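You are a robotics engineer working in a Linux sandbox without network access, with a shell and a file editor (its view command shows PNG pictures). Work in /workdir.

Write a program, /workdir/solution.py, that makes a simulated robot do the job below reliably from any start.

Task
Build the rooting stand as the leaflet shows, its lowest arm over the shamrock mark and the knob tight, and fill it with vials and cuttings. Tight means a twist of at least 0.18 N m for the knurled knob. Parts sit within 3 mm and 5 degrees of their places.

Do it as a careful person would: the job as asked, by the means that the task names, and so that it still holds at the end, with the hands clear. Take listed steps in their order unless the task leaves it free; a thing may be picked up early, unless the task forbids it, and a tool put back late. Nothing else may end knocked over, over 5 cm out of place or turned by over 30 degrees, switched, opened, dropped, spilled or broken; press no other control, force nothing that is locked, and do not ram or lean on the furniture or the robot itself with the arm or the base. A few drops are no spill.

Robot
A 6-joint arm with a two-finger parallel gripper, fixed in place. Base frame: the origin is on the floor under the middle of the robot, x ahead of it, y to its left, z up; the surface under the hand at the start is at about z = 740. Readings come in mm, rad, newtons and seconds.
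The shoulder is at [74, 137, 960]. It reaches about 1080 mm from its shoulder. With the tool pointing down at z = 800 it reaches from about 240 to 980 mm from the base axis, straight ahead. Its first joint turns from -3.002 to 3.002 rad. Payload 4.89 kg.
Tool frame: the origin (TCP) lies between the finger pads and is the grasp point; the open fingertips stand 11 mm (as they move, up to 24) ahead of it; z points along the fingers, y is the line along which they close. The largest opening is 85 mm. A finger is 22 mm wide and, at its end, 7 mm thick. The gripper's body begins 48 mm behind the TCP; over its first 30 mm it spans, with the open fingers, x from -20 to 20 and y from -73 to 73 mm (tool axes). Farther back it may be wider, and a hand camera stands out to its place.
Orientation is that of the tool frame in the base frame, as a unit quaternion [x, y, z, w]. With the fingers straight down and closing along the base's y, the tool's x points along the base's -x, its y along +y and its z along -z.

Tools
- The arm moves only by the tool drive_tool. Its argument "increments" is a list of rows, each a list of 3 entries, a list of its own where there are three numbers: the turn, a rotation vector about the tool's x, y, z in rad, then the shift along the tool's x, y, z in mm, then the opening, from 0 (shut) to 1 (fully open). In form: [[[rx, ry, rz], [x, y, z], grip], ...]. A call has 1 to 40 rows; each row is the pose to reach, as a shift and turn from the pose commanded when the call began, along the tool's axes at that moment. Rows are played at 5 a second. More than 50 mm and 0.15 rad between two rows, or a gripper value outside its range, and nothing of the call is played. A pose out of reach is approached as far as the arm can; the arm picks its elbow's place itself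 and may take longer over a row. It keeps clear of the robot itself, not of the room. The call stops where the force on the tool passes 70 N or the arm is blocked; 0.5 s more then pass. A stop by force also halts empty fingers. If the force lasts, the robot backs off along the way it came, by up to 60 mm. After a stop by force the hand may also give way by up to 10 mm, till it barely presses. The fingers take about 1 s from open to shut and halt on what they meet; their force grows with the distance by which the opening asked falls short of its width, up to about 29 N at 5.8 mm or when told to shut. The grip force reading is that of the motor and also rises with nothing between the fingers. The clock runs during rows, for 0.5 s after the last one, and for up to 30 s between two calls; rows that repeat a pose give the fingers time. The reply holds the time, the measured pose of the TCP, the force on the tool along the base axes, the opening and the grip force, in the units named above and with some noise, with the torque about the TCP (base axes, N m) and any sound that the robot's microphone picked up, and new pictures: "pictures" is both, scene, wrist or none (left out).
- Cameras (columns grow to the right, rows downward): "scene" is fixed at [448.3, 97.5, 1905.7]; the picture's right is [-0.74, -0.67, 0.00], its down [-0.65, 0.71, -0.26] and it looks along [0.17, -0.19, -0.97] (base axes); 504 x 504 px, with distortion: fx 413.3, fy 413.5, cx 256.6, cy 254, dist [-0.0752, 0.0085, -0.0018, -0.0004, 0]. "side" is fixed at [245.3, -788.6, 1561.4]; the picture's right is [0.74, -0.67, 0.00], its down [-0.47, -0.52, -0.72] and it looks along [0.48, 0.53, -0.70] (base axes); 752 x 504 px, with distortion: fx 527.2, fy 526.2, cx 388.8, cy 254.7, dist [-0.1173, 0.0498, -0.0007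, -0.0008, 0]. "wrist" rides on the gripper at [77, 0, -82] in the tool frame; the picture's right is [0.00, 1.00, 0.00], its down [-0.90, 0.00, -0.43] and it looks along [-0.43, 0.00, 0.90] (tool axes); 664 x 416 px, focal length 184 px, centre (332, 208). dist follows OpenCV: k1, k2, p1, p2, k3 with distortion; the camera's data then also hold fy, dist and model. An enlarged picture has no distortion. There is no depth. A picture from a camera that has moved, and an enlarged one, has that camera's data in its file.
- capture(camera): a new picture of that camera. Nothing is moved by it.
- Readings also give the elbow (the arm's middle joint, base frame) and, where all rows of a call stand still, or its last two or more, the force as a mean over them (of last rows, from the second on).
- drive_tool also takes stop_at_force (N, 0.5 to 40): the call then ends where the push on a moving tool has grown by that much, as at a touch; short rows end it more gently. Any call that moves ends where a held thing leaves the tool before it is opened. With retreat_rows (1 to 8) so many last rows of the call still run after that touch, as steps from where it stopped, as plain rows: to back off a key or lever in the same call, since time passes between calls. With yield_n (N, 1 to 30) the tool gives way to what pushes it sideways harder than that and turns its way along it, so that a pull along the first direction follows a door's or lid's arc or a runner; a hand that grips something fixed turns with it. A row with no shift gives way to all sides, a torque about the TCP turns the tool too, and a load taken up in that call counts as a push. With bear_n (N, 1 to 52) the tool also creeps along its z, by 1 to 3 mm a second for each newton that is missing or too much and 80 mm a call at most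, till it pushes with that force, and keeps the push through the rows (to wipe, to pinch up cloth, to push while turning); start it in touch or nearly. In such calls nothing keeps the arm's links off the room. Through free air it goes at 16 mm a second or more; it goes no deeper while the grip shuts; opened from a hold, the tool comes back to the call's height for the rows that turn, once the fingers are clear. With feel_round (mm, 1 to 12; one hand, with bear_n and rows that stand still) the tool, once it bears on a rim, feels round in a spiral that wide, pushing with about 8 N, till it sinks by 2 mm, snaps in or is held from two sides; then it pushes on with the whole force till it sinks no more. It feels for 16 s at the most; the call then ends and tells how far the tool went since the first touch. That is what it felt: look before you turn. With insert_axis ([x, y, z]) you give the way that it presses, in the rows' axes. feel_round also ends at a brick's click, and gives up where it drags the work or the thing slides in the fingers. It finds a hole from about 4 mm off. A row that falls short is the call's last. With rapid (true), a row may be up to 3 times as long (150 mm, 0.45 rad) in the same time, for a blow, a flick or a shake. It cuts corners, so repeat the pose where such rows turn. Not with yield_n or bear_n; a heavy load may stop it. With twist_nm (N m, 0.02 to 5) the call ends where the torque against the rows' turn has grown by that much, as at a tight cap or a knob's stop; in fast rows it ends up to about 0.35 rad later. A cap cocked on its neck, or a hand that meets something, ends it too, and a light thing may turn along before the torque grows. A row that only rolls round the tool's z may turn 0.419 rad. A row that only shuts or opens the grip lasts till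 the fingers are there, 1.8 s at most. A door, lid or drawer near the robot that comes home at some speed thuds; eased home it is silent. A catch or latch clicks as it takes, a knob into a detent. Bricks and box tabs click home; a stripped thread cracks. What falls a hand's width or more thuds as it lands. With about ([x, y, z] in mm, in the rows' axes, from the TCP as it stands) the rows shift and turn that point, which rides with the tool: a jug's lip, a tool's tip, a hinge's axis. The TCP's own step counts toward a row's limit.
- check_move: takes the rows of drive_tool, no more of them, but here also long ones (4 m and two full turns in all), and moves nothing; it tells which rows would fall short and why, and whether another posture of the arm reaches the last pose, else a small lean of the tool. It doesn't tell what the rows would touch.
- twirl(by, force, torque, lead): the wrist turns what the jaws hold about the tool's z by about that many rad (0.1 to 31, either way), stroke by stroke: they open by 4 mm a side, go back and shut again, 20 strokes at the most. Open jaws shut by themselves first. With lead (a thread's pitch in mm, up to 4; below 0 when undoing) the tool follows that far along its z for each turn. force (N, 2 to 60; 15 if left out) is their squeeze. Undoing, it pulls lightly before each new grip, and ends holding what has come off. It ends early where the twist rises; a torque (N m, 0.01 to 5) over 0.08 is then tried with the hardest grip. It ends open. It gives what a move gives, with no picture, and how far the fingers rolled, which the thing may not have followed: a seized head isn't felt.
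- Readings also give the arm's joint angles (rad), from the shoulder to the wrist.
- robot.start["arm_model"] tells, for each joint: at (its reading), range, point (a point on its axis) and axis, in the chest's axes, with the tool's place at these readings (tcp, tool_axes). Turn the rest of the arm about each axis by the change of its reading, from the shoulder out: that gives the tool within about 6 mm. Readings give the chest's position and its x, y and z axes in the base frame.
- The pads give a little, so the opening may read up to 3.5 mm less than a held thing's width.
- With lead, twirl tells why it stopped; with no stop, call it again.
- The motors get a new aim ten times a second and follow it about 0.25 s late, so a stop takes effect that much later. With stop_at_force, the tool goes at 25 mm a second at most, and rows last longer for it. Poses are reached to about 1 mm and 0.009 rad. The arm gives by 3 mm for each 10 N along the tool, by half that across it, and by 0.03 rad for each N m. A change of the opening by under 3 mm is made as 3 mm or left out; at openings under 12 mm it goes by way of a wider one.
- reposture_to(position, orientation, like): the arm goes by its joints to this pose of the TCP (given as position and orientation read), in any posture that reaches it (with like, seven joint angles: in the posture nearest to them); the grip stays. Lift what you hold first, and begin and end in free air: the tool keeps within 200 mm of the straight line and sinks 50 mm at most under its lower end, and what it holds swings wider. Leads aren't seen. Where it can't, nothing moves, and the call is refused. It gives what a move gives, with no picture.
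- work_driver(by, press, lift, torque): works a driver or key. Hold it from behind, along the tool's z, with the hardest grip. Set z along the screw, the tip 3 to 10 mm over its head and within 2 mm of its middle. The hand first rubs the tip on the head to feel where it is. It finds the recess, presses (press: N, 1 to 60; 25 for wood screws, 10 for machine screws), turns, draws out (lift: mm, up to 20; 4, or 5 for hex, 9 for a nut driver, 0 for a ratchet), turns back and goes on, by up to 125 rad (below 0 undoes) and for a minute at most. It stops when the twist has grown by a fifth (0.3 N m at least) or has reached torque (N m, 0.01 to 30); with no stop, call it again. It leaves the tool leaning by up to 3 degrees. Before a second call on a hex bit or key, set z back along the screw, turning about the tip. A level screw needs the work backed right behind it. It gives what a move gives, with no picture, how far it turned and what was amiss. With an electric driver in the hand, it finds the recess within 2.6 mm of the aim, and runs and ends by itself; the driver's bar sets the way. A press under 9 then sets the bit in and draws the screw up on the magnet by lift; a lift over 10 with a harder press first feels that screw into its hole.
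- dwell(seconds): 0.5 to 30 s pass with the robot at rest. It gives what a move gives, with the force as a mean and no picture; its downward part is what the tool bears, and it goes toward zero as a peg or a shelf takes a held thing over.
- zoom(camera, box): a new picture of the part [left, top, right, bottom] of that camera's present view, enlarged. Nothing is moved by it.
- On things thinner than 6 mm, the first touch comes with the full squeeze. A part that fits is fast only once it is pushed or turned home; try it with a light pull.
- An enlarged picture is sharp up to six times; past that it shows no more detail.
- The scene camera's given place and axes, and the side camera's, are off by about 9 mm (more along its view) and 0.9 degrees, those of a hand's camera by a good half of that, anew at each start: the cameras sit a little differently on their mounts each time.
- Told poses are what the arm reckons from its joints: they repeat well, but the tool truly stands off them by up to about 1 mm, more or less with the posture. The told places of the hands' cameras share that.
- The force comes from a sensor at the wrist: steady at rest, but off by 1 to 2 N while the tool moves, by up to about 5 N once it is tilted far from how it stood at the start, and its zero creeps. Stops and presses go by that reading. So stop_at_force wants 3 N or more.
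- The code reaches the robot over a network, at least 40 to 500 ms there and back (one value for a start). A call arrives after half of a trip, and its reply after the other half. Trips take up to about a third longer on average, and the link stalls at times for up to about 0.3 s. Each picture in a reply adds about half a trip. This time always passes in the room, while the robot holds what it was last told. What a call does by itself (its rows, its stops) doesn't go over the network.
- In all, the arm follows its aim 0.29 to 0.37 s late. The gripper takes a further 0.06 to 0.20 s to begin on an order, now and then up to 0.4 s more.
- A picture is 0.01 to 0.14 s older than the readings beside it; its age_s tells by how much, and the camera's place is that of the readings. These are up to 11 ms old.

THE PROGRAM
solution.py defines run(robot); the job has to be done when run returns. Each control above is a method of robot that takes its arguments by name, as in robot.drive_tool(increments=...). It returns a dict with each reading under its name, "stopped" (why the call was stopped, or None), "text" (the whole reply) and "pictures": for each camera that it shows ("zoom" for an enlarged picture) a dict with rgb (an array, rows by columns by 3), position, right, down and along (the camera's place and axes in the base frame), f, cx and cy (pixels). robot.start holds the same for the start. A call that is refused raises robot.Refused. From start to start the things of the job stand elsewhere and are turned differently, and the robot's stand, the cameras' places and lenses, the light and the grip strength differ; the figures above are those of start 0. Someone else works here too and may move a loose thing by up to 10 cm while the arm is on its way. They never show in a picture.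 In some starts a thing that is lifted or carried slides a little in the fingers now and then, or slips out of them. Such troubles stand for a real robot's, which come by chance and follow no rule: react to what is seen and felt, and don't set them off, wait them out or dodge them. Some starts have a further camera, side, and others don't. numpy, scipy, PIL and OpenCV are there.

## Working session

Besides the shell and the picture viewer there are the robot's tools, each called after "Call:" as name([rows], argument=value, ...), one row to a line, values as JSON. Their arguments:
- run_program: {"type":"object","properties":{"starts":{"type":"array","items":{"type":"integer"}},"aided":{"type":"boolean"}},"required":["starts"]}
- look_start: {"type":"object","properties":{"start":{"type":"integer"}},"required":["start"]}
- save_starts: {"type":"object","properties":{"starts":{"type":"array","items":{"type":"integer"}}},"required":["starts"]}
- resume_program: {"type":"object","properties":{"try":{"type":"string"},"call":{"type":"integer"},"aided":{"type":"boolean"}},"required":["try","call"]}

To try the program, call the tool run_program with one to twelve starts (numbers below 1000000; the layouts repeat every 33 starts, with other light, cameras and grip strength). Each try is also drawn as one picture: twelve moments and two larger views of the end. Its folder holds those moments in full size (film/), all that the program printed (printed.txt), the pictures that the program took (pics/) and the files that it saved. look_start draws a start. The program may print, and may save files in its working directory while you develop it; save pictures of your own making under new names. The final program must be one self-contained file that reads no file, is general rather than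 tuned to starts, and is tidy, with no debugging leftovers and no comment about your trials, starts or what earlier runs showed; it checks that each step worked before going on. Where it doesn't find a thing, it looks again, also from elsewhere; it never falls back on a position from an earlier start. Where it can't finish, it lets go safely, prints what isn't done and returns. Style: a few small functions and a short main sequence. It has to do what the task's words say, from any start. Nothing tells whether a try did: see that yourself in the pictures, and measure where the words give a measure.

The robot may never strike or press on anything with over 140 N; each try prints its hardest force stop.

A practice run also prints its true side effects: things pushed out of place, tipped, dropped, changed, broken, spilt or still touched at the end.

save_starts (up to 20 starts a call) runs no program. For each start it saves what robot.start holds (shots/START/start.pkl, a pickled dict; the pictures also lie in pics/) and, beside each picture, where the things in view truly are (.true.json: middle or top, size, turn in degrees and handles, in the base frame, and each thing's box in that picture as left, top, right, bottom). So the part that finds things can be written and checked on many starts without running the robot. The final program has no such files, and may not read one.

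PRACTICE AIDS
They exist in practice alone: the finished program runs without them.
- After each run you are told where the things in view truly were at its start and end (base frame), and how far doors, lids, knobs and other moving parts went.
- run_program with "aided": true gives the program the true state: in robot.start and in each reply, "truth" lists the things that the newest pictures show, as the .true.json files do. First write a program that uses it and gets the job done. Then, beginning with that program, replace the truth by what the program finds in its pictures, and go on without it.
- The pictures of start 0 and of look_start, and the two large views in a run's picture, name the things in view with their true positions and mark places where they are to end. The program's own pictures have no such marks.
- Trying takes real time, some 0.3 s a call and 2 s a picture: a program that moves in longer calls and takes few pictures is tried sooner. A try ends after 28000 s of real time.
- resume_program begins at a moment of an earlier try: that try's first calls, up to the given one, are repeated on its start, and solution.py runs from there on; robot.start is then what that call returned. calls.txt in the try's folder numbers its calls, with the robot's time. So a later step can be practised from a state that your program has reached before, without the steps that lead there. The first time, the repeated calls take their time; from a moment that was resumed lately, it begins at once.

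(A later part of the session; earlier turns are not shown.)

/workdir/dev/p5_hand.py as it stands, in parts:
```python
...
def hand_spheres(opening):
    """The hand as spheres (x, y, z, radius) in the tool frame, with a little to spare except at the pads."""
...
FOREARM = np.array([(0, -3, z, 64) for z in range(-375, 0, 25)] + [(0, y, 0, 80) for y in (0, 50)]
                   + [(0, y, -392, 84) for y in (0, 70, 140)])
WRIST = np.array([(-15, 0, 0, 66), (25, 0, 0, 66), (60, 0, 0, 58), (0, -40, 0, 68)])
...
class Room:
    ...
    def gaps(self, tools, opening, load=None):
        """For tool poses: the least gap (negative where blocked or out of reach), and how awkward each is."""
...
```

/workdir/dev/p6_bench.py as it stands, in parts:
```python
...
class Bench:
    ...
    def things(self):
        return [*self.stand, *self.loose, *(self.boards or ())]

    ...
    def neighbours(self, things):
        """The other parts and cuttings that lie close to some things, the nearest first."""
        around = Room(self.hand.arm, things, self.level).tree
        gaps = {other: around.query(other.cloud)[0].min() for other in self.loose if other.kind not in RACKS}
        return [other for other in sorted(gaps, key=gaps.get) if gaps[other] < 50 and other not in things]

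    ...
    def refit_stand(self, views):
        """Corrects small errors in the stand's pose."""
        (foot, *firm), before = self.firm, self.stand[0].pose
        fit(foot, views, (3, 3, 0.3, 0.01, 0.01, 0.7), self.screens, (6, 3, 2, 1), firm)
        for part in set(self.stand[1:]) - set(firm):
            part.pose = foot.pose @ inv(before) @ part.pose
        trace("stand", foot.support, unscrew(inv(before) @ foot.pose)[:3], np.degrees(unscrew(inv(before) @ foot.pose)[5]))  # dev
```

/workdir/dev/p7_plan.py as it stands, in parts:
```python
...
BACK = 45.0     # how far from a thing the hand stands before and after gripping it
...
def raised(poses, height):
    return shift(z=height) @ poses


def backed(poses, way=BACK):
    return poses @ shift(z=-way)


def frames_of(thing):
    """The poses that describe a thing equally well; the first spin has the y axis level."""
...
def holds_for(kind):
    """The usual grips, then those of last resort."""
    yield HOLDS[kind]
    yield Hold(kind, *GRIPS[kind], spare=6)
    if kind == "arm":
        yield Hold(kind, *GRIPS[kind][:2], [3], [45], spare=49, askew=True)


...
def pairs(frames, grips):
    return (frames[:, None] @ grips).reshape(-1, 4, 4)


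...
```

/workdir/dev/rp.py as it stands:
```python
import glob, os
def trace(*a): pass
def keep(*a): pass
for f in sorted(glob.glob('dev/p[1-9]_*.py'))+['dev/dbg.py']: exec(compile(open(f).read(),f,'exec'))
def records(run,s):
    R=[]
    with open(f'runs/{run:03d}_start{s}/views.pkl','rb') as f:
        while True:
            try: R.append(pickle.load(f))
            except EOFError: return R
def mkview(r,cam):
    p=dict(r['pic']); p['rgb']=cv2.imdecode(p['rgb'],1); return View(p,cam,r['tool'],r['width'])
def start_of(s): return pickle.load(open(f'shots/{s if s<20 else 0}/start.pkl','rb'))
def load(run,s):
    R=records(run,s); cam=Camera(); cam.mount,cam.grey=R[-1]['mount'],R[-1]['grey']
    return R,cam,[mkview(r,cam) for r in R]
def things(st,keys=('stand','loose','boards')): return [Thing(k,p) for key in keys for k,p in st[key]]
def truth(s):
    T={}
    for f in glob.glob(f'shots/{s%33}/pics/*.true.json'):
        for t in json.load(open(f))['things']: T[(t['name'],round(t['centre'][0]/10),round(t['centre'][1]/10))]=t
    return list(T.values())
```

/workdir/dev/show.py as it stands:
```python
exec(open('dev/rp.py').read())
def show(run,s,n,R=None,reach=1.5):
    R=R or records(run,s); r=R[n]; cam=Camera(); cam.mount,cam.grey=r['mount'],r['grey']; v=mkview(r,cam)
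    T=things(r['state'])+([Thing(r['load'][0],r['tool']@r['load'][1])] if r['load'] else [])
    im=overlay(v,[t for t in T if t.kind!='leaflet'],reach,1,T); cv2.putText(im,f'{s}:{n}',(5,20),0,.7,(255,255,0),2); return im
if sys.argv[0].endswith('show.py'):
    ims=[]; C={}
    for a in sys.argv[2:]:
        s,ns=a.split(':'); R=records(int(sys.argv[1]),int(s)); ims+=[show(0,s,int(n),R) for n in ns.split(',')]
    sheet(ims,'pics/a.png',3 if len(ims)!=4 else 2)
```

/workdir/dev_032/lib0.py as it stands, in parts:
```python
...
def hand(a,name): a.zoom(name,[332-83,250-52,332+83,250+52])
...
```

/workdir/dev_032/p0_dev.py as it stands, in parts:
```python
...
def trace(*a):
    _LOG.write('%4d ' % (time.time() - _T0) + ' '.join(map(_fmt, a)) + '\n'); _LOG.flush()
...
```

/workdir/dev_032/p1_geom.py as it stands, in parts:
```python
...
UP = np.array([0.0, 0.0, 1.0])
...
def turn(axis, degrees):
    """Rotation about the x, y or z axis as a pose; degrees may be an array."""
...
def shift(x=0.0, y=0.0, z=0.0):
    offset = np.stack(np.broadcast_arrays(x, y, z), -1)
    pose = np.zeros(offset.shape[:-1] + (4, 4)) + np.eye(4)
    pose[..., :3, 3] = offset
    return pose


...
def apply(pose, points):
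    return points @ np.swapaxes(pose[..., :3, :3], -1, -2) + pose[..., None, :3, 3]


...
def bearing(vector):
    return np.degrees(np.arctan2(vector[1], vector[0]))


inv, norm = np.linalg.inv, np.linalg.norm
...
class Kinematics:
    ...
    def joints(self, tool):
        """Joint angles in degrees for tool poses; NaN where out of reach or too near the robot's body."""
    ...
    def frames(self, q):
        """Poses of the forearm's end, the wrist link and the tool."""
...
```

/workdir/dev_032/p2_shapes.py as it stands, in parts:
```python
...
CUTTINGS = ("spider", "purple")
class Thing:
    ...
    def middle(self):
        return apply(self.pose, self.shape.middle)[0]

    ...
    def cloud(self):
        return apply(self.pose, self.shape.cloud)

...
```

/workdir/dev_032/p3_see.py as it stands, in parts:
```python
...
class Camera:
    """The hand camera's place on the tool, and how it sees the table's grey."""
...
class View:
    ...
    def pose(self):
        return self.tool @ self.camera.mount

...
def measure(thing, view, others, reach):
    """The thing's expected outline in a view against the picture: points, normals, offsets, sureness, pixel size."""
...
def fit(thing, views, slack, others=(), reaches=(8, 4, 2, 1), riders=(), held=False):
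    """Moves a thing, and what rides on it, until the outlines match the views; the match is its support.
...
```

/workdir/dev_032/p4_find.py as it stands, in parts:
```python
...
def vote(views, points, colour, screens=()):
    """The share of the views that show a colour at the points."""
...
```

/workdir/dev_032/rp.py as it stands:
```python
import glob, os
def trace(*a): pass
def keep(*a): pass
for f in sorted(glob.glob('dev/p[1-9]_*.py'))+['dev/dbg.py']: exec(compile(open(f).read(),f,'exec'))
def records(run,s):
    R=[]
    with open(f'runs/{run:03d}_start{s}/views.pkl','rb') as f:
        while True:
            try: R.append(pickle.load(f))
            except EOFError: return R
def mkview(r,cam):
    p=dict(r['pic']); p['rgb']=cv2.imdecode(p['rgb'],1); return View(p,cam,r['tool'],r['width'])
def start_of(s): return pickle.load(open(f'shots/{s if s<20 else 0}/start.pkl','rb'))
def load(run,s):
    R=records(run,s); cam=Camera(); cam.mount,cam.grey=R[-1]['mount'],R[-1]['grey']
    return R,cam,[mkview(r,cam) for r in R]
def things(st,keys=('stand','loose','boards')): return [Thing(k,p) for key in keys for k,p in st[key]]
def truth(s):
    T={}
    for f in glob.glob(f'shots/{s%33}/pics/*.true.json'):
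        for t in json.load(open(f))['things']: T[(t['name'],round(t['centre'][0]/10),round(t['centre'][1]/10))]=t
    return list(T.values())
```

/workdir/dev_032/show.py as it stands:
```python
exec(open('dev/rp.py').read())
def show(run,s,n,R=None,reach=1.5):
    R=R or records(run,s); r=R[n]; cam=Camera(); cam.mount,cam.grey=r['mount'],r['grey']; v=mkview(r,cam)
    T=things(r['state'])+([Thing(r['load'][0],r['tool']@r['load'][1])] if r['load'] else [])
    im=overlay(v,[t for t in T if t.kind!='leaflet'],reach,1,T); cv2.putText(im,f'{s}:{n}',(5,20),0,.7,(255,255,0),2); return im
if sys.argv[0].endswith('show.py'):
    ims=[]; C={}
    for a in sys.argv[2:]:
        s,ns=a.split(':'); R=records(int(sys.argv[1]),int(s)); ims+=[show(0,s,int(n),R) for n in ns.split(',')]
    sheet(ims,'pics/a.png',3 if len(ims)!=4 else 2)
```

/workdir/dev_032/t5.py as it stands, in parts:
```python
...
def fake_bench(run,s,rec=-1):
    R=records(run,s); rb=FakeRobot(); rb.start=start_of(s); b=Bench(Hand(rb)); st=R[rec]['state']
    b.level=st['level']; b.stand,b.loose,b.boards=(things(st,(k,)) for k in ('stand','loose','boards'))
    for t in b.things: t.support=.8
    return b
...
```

View /workdir/pics/a.png

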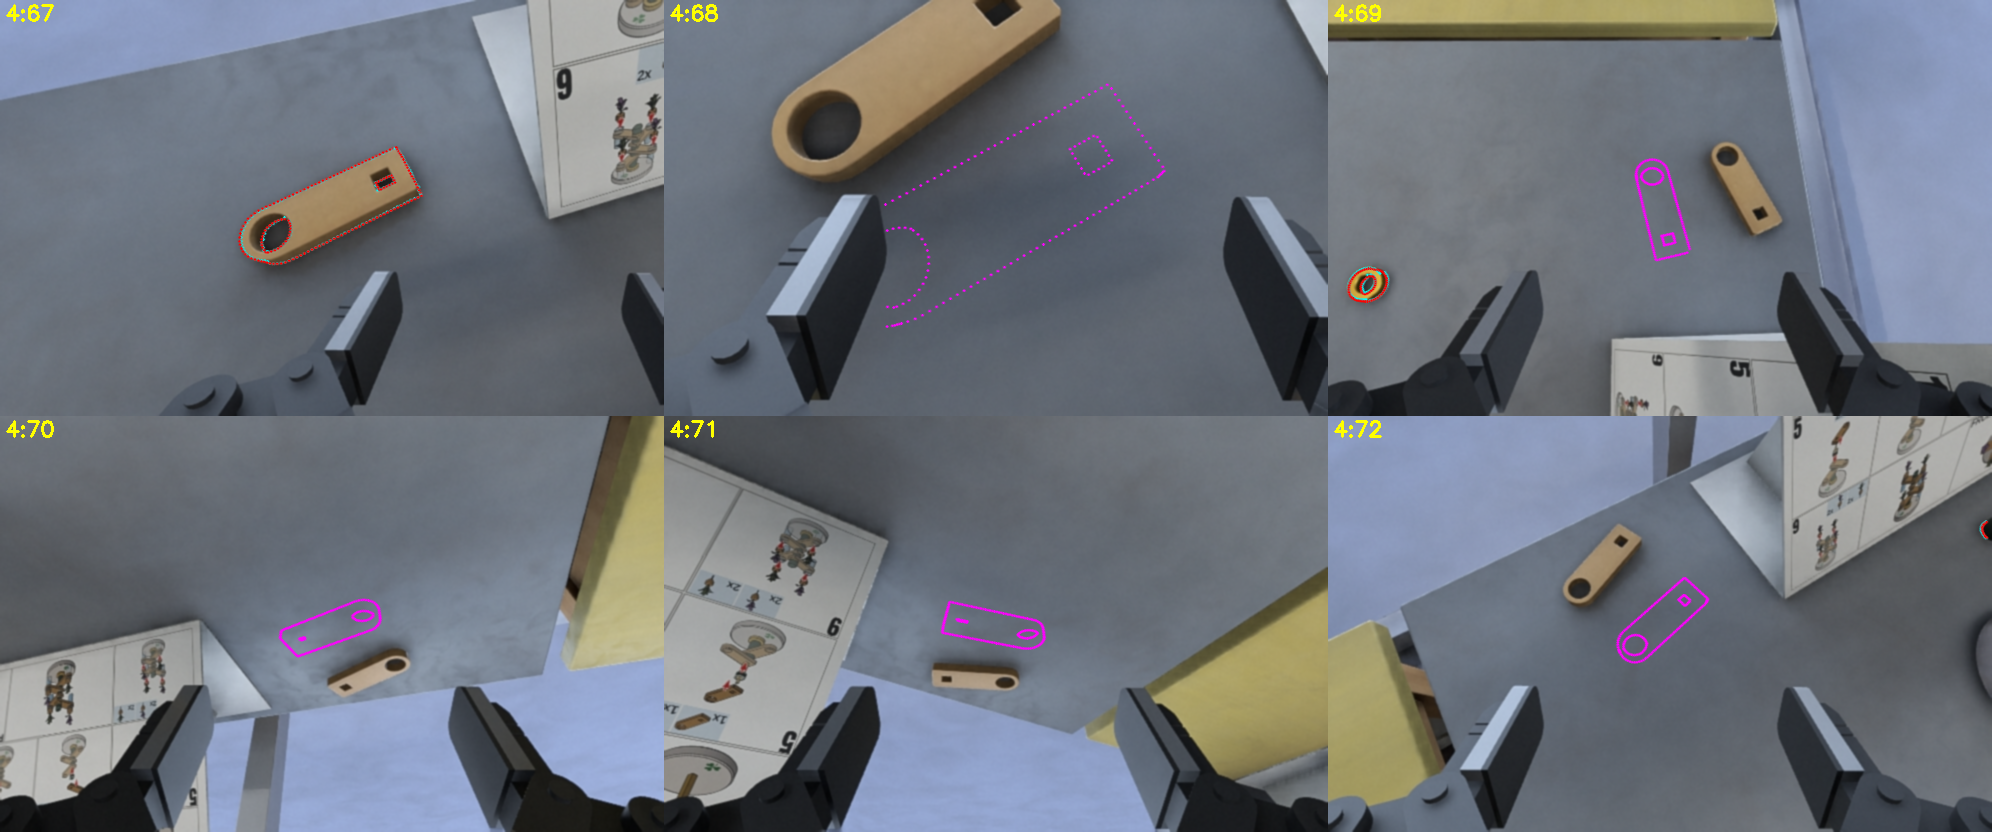

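```bash
cd /workdir && cat > dev/t21.py <<'EOF'
exec(open('dev/t5.py').read())
np.set_printoptions(precision=0,suppress=True,linewidth=200)
def why(b,kind):
  for t in [o for o in b.loose if o.kind==kind]:
    room=b.room(without=t); level=b.level
    print(kind,t.middle,'r',norm(t.middle[:2]-(60,0)).round(),'rmin',norm(t.cloud[:,:2]-(60,0),axis=1).min().round(),'axis',round((bearing(t.pose[:2,0 if kind=='arm' else 2])-bearing(t.middle[:2]-(60,0))+180)%360-180),'up',round(t.pose[2,2],1), 'near',[(o.kind,o.middle) for o in b.neighbours([t])])
    for hold in holds_for(kind):
        tools=pairs(frames_of(t),hold.grips)
        stages=[(tools, hold.width)] + [(backed(tools, way), hold.opening) for way in (0, 20, BACK)]+[(raised(tools, h), hold.width) for h in (20, BACK)]
        ok=~np.isnan(b.hand.arm.joints(tools)[:,0])
        if not ok.any(): print('  none reachable'); continue
        g=np.array([room.gaps(p[ok],o)[0] for p,o in stages])
        for i in np.argsort(-g.min(0))[:6]:
          k=g[:,i].argmin(); tool=stages[k][0][ok][i]; q=b.hand.arm.joints(tool); w=(99,'')
          if not np.isnan(q).any():
            for name,frame,part in zip('FWH',b.hand.arm.frames(q),(FOREARM,WRIST,hand_spheres(stages[k][1]))):
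              c=apply(frame,part[:,:3]); w=min(w,(round((c[:,2]-part[:,3]).min()-level),name+'floor'))
              for o in b.things:
                if o is not t:
                    d=cKDTree(o.cloud).query(c)[0]-part[:,3]; w=min(w,(round(d.min()),name+str(part[d.argmin()].round().tolist())+o.kind[:6]))
          print('  ',ok.sum(),g[:,i],w,q)
if sys.argv[0].endswith('t21.py'):
  for a in sys.argv[1:]:
    run,s,kind=a.split(':'); why(fake_bench(int(run),int(s)),kind)
EOF
python3 dev/t21.py 33:18:purple 33:4:arm; grep -v "view \|  play" runs/033_start18/trace.txt | awk '/STEP 17 spider 0/,/STEP 18 purple 2/' | cut -c1-900
```

```text
arm [ 394. 1047.  746.] r 1099.0 rmin 1078.0 axis 86 up 1.0 near []
  none reachable
  none reachable
  none reachable
2006 STEP 17 spider 0
2007 choice spider [694.0, 120.0, 757.0] cost 1.63 grip 0.86 place 0.12 tilt -72 at [14.0, 0.0, 20.0]
2013 homing 0.92 0.92 [-0.78, 0.17, 0.59] []
2014 homing 0.87 0.86 [-0.81, -0.65, -1.02] []
2021 load 0.95 0.95 [-0.17, -0.31, 0.01] [0.09, 0.14, -0.28]
2035 stand 0.70 [1.4, 0.8, -0.01] -0.26
2035 host 0.69 [0.51, 0.58, -0.08] [0.02, 0.02, -0.03]
2035 load 0.87 0.87 [-0.46, 0.0, 0.57] [-0.01, -0.38, 0.02]
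2041 slid [0.25, -0.1, 1.53] [0.4, -0.4, 1.0]
2048 seated spider 1 0.73 [-0.18, 0.32, 0.39] [0.61, -0.12, -0.0]
2048 STEP 18 purple 0
2048 choice purple [688.0, 523.0, 754.0] cost 1.55 grip 1.16 place 0.10 tilt -72 at [17.0, 0.0, 20.0]
2053 homing 0.82 0.88 [0.12, -0.02, -0.44] []
2055 homing 0.88 0.85 [0.23, -0.75, 1.08] []
2062 load 0.93 0.93 [0.06, 0.13, 0.23] [-0.05, 0.08, 0.14]
2075 stand 0.69 [0.07, -0.24, -0.02] -0.25
2075 host 0.65 [-0.1, 0.01, -0.06] [-0.03, -0.02, -0.0]
2075 load 0.81 0.81 [0.12, 0.03, 0.04] [-0.02, 0.2, 0.06]
2082 slid [0.02, 0.26, 1.78] [0.0, -0.4, -0.2]
2087 seated purple 1 0.84 [-0.0, -0.46, 0.42] [-0.77, -0.14, -0.02]
2104 stand 0.67 [-0.55, -0.75, 0.03] 0.22
2104 seated vial 6 0.00 [0.0, 0.0, 0.0] [0.0, -0.0, -0.0]
2104 STEP 18 vial 0
2105 seated vial 1 0.45 [0.02, -0.13, 0.02] [-0.8, -0.12, 0.04]
2105 seated vial 6 0.00 [0.0, 0.0, 0.0] [-0.0, 0.0, -0.0]
2105 STEP 18 vial 0
2106 seated vial 1 0.82 [1.05, 1.74, 0.07] [0.95, -0.21, -0.08]
2106 seated vial 6 0.00 [-0.0, -0.0, -0.0] [-0.03, 0.01, -0.0]
2106 STEP 18 vial 0
2107 seated vial 1 0.00 [0.0, 0.0, 0.0] [0.0, 0.0, -0.0]
2117 seated vial 4 0.71 [0.73, 0.14, -0.03] [-0.02, -0.36, -0.29]
2117 seated vial 6 0.00 [0.0, 0.0, 0.0] [0.0, -0.0, -0.0]
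2117 STEP 18 vial 0
2118 seated vial 1 0.55 [0.07, 0.12, -0.1] [0.43, -0.25, -0.07]
2118 seated spider 6 0.00 [0.0, 0.0, 0.0] [0.0, -0.0, -0.0]
2118 STEP 18 spider 0
2119 seated spider 1 0.00 [0.0, 0.0, 0.0] [0.0, -0.0, -0.0]
2129 seated spider 4 0.63 [0.19, 1.03, 0.03] [0.95, -0.03, -0.05]
2129 seated purple 6 0.00 [0.0, 0.0, 0.0] [-0.0, 0.0, -0.0]
2129 STEP 18 purple 0
2130 seated purple 1 0.00 [0.0, 0.0, 0.0] [-0.0, 0.0, -0.0]
2140 seated purple 4 0.32 [0.22, 0.52, 0.01] [0.43, -0.2, -0.03]
2154 map [[foot [515.0, 568.0, 838.0] 0.67] [collar [515.0, 568.0, 772.0] 0.00] [sleeve [515.0, 568.0, 798.0] 0.00] [arm [541.0, 541.0, 824.0] 0.93] [spacer [515.0, 568.0, 838.0] 0.00] [arm [542.0, 594.0, 852.0] 0.91] [spacer [515.0, 568.0, 866.0] 0.00] [arm [489.0, 594.0, 880.0] 0.91] [spacer [515.0, 568.0, 894.0] 0.00] [arm [488.0, 542.0, 908.0] 0.91] [washer [515.0, 567.0, 919.0] 0.00] [knob [515.0, 567.0, 934.0] 0.00] [spider [462.0, 621.0, 916.0] 0.00] [purple [461.0, 516.0, 944.0] 0.00] [vial [567.0, 514.0, 806.0] 0.00] [vial [569.0, 620.0, 835.0] 0.00] [vial [463.0, 621.0, 862.0] 0.00] [vial [461.0, 516.0, 890.0] 0.00] [spider [567.0, 514.0, 860.0] 0.00] [leaflet [653.0, 698.0, 869.0] 0.66]]
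2154 STEP 18 purple 1
2210 map [[foot [515.0, 568.0, 838.0] 0.67] [collar [515.0, 568.0, 772.0] 0.00] [sleeve [515.0, 568.0, 798.0] 0.00] [arm [541.0, 541.0, 824.0] 0.93] [spacer [515.0, 568.0, 838.0] 0.00] [arm [542.0, 594.0, 852.0] 0.91] [spacer [515.0, 568.0, 866.0] 0.00] [arm [489.0, 594.0, 880.0] 0.91] [spacer [515.0, 568.0, 894.0] 0.00] [arm [488.0, 542.0, 908.0] 0.91] [washer [515.0, 567.0, 919.0] 0.00] [knob [515.0, 567.0, 934.0] 0.00] [spider [462.0, 621.0, 916.0] 0.00] [purple [461.0, 516.0, 944.0] 0.00] [vial [567.0, 514.0, 806.0] 0.00] [vial [569.0, 620.0, 835.0] 0.00] [vial [463.0, 621.0, 862.0] 0.00] [vial [461.0, 516.0, 890.0] 0.00] [spider [567.0, 514.0, 860.0] 0.00] [low rack [647.0, 350.0, 756.0] 0.94] [tall rack [721.0, 276.0, 761.0] 0.93] [leaflet [653.0, 698.0, 869.0] 0.66]]
2210 SETBACK none is to be seen or reached
2210 STEP 18 purple 2
```

View /workdir/runs/033_start18/film.png

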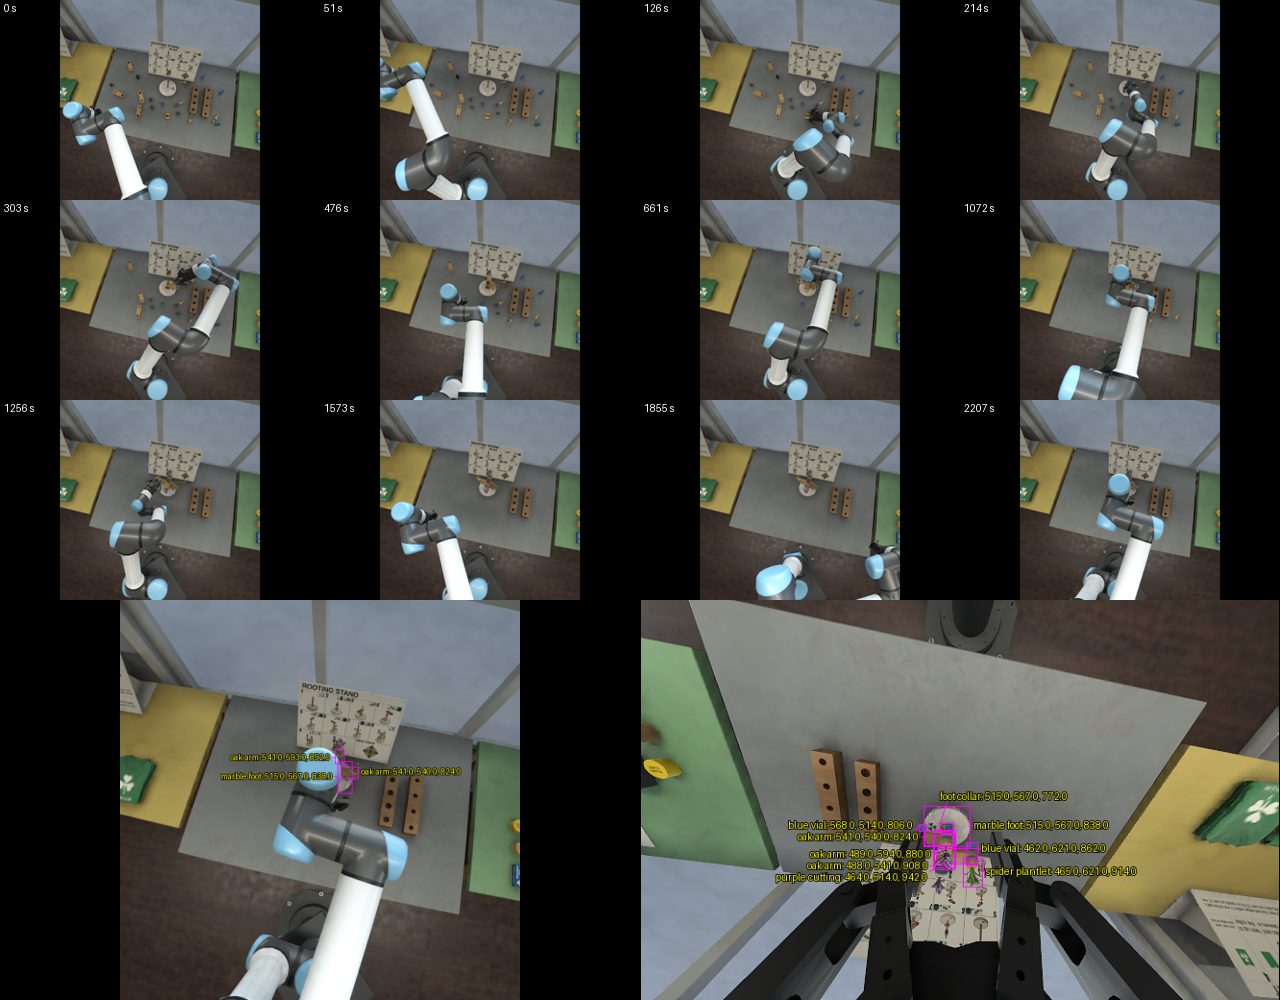

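```bash
cd /workdir && awk '/2129 seated purple/,/2154 map/' runs/033_start18/trace.txt | grep -v "  play" | cut -c1-150;  awk '/2087 seated purple/,/2104 stand/' runs/033_start18/trace.txt | grep -v "  play" | cut -c1-150
```

```text
2129 seated purple 6 0.00 [0.0, 0.0, 0.0] [-0.0, 0.0, -0.0]
2129 STEP 18 purple 0
2130 view 181
2130 seated purple 1 0.00 [0.0, 0.0, 0.0] [-0.0, 0.0, -0.0]
2133 view 182
2135 view 183
2138 view 184
2140 view 185
2140 seated purple 4 0.32 [0.22, 0.52, 0.01] [0.43, -0.2, -0.03]
2144 view 186
2147 view 187
2149 view 188
2151 view 189
2154 map [[foot [515.0, 568.0, 838.0] 0.67] [collar [515.0, 568.0, 772.0] 0.00] [sleeve [515.0, 568.0, 798.0] 0.00] [arm [541.0, 541.0, 824.0] 0.93] [
2087 seated purple 1 0.84 [-0.0, -0.46, 0.42] [-0.77, -0.14, -0.02]
2091 view 162
2093 view 163
2094 view 164
2097 view 165
2099 view 166
2101 view 167
2104 stand 0.67 [-0.55, -0.75, 0.03] 0.22
```

```bash
cd /workdir && python3 dev/show.py 33 18:162,163,164,165,166,167,182,183,184,185
```

```text
(no output)
```

View /workdir/pics/a.png

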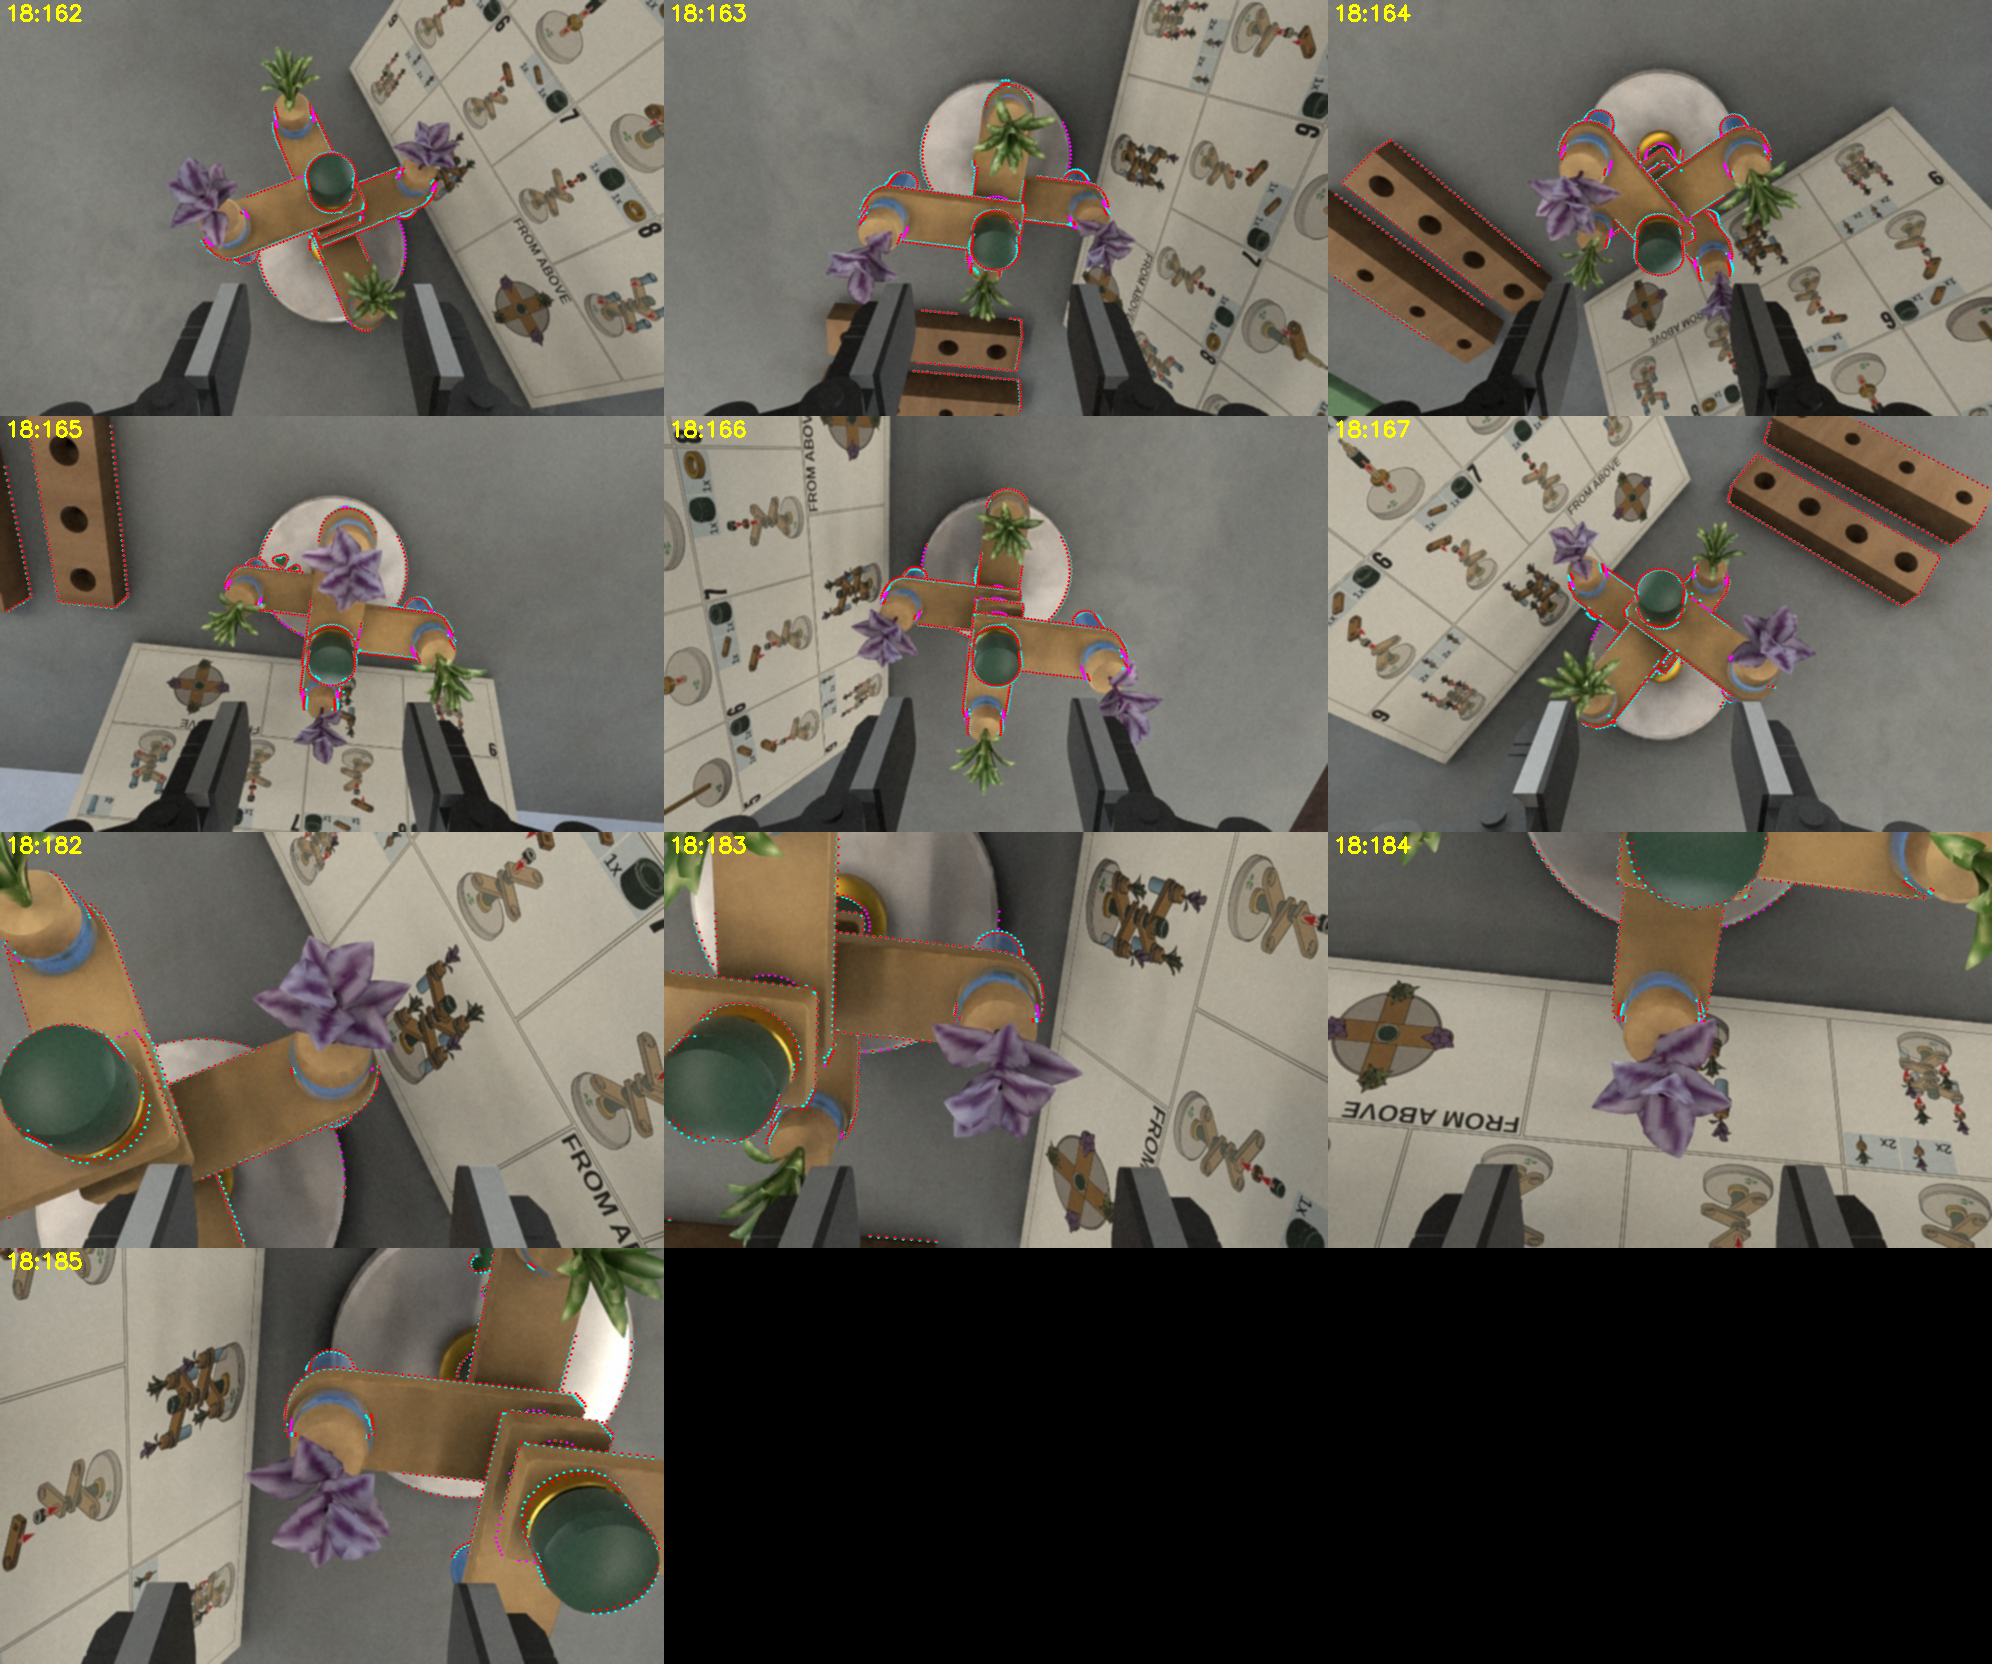

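```bash
cd /workdir && cat > dev/t22.py <<'EOF'
exec(open('dev/t5.py').read())
import re
np.set_printoptions(precision=2,suppress=True,linewidth=200)
for s in (3,12,8,15,2,19,0,1,18):
    L=open(f'runs/033_start{s}/trace.txt').read().split('\n')
    i=[k for k,l in enumerate(L) if 'seated vial' in l and l.split()[4]=='0.00' and int(l.split()[3])>1 and 'stand' in L[k-1]][0]
    n=int(L[i].split()[3]); ids=[int(l.split()[2]) for l in L[:i] if ' view ' in l][-n:]
    R=records(33,s); cam=Camera(); cam.mount,cam.grey=R[-1]['mount'],R[-1]['grey']; views=[mkview(R[k],cam) for k in ids]
    b=fake_bench(33,s,ids[-1]); b.refit_stand(views); out=[]
    for t in b.stand[12:]:
        f=fit(Thing(t.kind,t.pose),views,(1.5,1.5,2,3,3,3),set(b.things)-{t},(4,2,1))
        lv=vote(views,apply(t.pose,np.outer((25,30,35,40),UP))[None],t.shape.solids[-1].colour).mean() if t.kind in CUTTINGS else 0
        out.append('%s %.2f/%.2f d%.1f'%(t.kind[:2],f.support,lv,norm(f.middle-t.middle)))
    print(s,n,' | '.join(out))
EOF
python3 dev/t22.py; grep -v "  play" runs/033_start18/trace.txt | awk '/STEP 14 vial 0/,/STEP 15/' | cut -c1-200
```

```text
3 6 vi 0.41/0.00 d1.0 | vi 0.34/0.00 d0.6 | vi 0.38/0.00 d0.4 | vi 0.42/0.00 d0.4 | sp 0.65/1.00 d0.6 | pu 0.65/0.99 d0.7 | sp 0.75/1.00 d0.5 | pu 0.77/1.00 d0.9
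12 6 vi 0.38/0.00 d0.5 | vi 0.35/0.00 d0.6 | vi 0.31/0.00 d0.8 | vi 0.45/0.00 d1.2 | sp 0.68/1.00 d0.4 | pu 0.85/1.00 d0.6 | sp 0.83/1.00 d1.1 | pu 0.90/1.00 d0.5
8 6 vi 0.40/0.00 d0.3 | vi 0.37/0.00 d0.4 | vi 0.44/0.00 d0.8 | vi 0.51/0.00 d0.8 | sp 0.66/1.00 d0.5 | pu 0.88/1.00 d0.9 | sp 0.84/1.00 d0.8 | pu 0.75/1.00 d1.1
15 6 vi 0.43/0.00 d0.5 | vi 0.39/0.00 d0.9 | vi 0.41/0.00 d1.1 | vi 0.40/0.00 d1.3 | sp 0.63/1.00 d0.6 | pu 0.77/1.00 d0.7 | sp 0.81/1.00 d0.8 | pu 0.79/1.00 d1.6
2 6 vi 0.30/0.00 d0.5 | vi 0.36/0.00 d0.3 | vi 0.44/0.00 d0.1 | vi 0.43/0.00 d0.6 | sp 0.82/1.00 d0.6 | pu 0.81/1.00 d1.5 | sp 0.83/1.00 d0.8 | pu 0.73/0.97 d1.1
19 6 vi 0.13/0.00 d0.3 | vi 0.33/0.00 d0.5 | vi 0.41/0.00 d0.3 | vi 0.47/0.00 d0.6 | sp 0.84/0.99 d0.2 | pu 0.74/1.00 d0.7 | sp 0.94/1.00 d0.5 | pu 0.86/1.00 d0.6
0 6 vi 0.40/0.00 d0.5 | vi 0.31/0.00 d0.5 | vi 0.38/0.00 d0.3 | vi 0.42/0.00 d0.8 | sp 0.72/1.00 d0.3 | pu 0.83/1.00 d0.3 | sp 0.85/1.00 d0.9 | pu 0.65/0.96 d0.8
1 3 vi 0.00/0.00 d0.0 | vi 0.40/0.00 d0.8 | vi 0.02/0.00 d0.0 | vi 0.50/0.00 d1.0 | sp 0.39/1.00 d0.8 | pu 0.59/1.00 d0.6 | sp 0.90/1.00 d1.2 | pu 0.84/1.00 d0.8
18 6 vi 0.21/0.00 d0.4 | vi 0.37/0.00 d1.0 | vi 0.38/0.00 d0.3 | vi 0.48/0.00 d0.2 | sp 0.82/1.00 d0.6 | pu 0.81/1.00 d1.3 | sp 0.88/1.00 d0.6 | pu 0.72/1.00 d1.0
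1835 STEP 14 vial 0
1835 choice vial [828.0, 479.0, 776.0] cost 1.28 grip 1.15 place 0.13 tilt -9 at [2.0, 0.0, 87.0]
1839 view 119
1839 homing 0.88 0.88 [0.12, 0.16, 0.0] []
1841 view 120
1841 homing 0.80 0.73 [0.1, 0.12, -0.03] []
1848 view 121
1848 load 0.75 0.75 [0.57, 0.02, -0.1] [-0.03, 0.43, 0.01]
1853 view 122
1855 view 123
1858 view 124
1864 view 125
1867 view 126
1870 view 127
1873 view 128
1877 view 129
1881 view 130
1881 SETBACK the stand is not to be seen
1881 STEP 14 vial 1
1885 view 131
1888 view 132
1891 view 133
1891 stand 0.79 [-1.13, 0.15, 0.01] -0.35
1891 host 0.91 [-0.54, 0.4, 0.01] [0.04, 0.02, -0.52]
1891 load 0.86 0.86 [-1.14, 0.05, 0.63] [-0.11, -0.76, 0.02]
1909 slid [0.17, 0.35, -0.0] [0.0, -0.1, 1.6]
1915 view 134
1915 seated vial 1 0.77 [1.28, 0.2, -0.03] [0.09, -1.48, 0.12]
1915 STEP 15 spider 0
```

```bash
cd /workdir && python3 dev/show.py 33 18:122,123,124,125,126,127,128,129,130
```

```text
(no output)
```

View /workdir/pics/a.png

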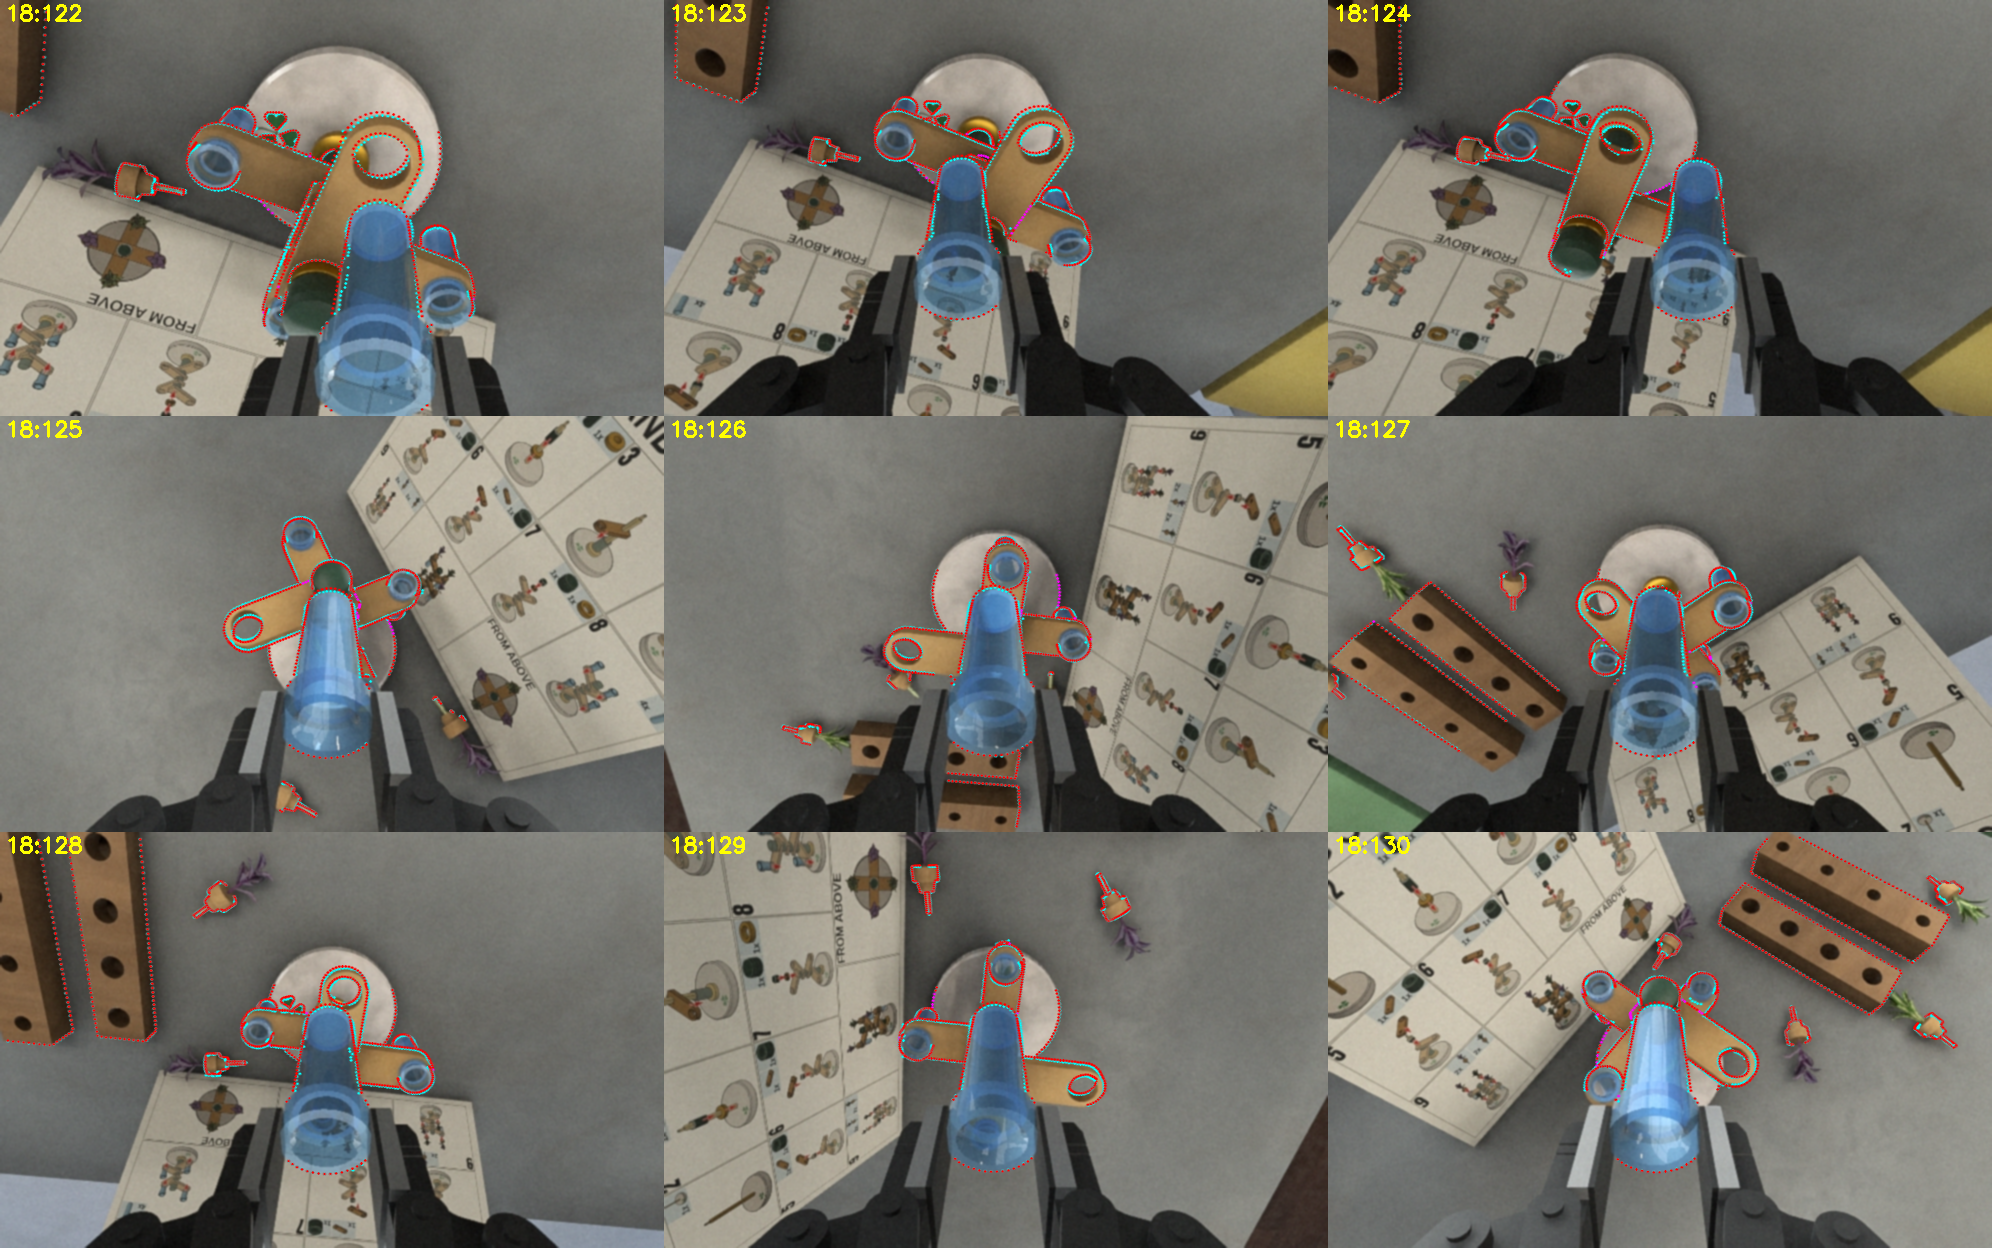

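```bash
cd /workdir; for f in runs/0[23]*/trace.txt; do awk -v f=$f '/STEP/{s=$0} /stand moved/{print f, s, "|", $0}' $f; done | cut -c1-200; nproc
cat > dev/t23.py <<'EOF'
exec(open('dev/t5.py').read())
rng=np.random.default_rng(1)
def pooled(stand,others,views):
    out=[]
    for mode in (0,1):
        sure=np.hstack([measure(p,v,set(stand+others)-{p},2.5)[3] for p in stand for v in views if p.kind in (('foot','arm') if mode else ('foot','arm','knob','collar','sleeve','spacer','washer'))])
        out.append(sure.mean() if len(sure)>=30 else 1)
    return out
s=int(sys.argv[1]); L=open(f'runs/033_start{s}/trace.txt').read().split('\n'); R=records(33,s); T=[];F=[]
for i,l in enumerate(L):
    if l[5:].startswith('stand ') and 'moved' not in l:
        ids=[int(x.split()[2]) for x in L[:i] if ' view ' in x][-2:]; r=R[ids[-1]]
        cam=Camera(); cam.mount,cam.grey=r['mount'],r['grey']; views=[mkview(R[k],cam) for k in ids]
        stand=things(r['state'],('stand',)); others=things(r['state'],('loose','boards'))+([Thing(r['load'][0],r['tool']@r['load'][1])] if r['load'] else [])
        T.append(pooled(stand,others,views))
        for _ in range(2):
            a=rng.uniform(0,360); d=rng.uniform(15,100); mv=stand[0].pose@turn('z',a)@shift(d)@turn('z',-a+rng.uniform(-20,20))@inv(stand[0].pose)
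            F.append(pooled([Thing(p.kind,mv@p.pose) for p in stand],others,views))
print(s,'true low',np.sort(T,0)[:3].T.round(2).tolist(),'moved high',np.sort(F,0)[-3:].T.round(2).tolist())
EOF
for s in 18 3 12 8 15 2 19 0 1; do echo $s; done | OMP_NUM_THREADS=1 xargs -P 3 -n 1 python3 dev/t23.py
```

```text
runs/033_start1/trace.txt 1876 STEP 14 vial 1 | 1947 stand moved 0.61 [198.88, 443.21, 740.64] [-0.04, -0.45, 0.49, 0.0, 0.0, 0.0]
2
18 true low [[0.61, 0.67, 0.76], [0.59, 0.66, 0.81]] moved high [[0.31, 0.32, 0.41], [0.38, 0.38, 0.41]]
12 true low [[0.37, 0.47, 0.54], [0.47, 0.47, 0.62]] moved high [[0.37, 0.48, 1.0], [0.49, 0.54, 1.0]]
3 true low [[0.46, 0.55, 0.65], [0.53, 0.55, 0.59]] moved high [[0.39, 0.39, 1.0], [0.48, 0.49, 1.0]]
8 true low [[0.49, 0.54, 0.64], [0.58, 0.59, 0.59]] moved high [[0.31, 0.32, 0.41], [0.46, 0.47, 1.0]]
15 true low [[0.57, 0.6, 0.64], [0.51, 0.62, 0.64]] moved high [[0.24, 0.25, 0.33], [0.28, 0.29, 0.39]]
19 true low [[0.62, 0.67, 0.7], [0.69, 0.7, 0.72]] moved high [[0.36, 0.38, 0.48], [0.57, 1.0, 1.0]]
2 true low [[0.58, 0.64, 0.64], [0.63, 0.67, 0.69]] moved high [[0.33, 0.44, 1.0], [0.36, 0.66, 1.0]]
0 true low [[0.58, 0.6, 0.66], [0.6, 0.63, 0.66]] moved high [[0.34, 0.36, 0.39], [0.37, 0.48, 0.55]]
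1 true low [[0.67, 0.69, 0.69], [0.68, 0.7, 0.72]] moved high [[0.25, 0.28, 0.31], [0.3, 0.31, 1.0]]
```

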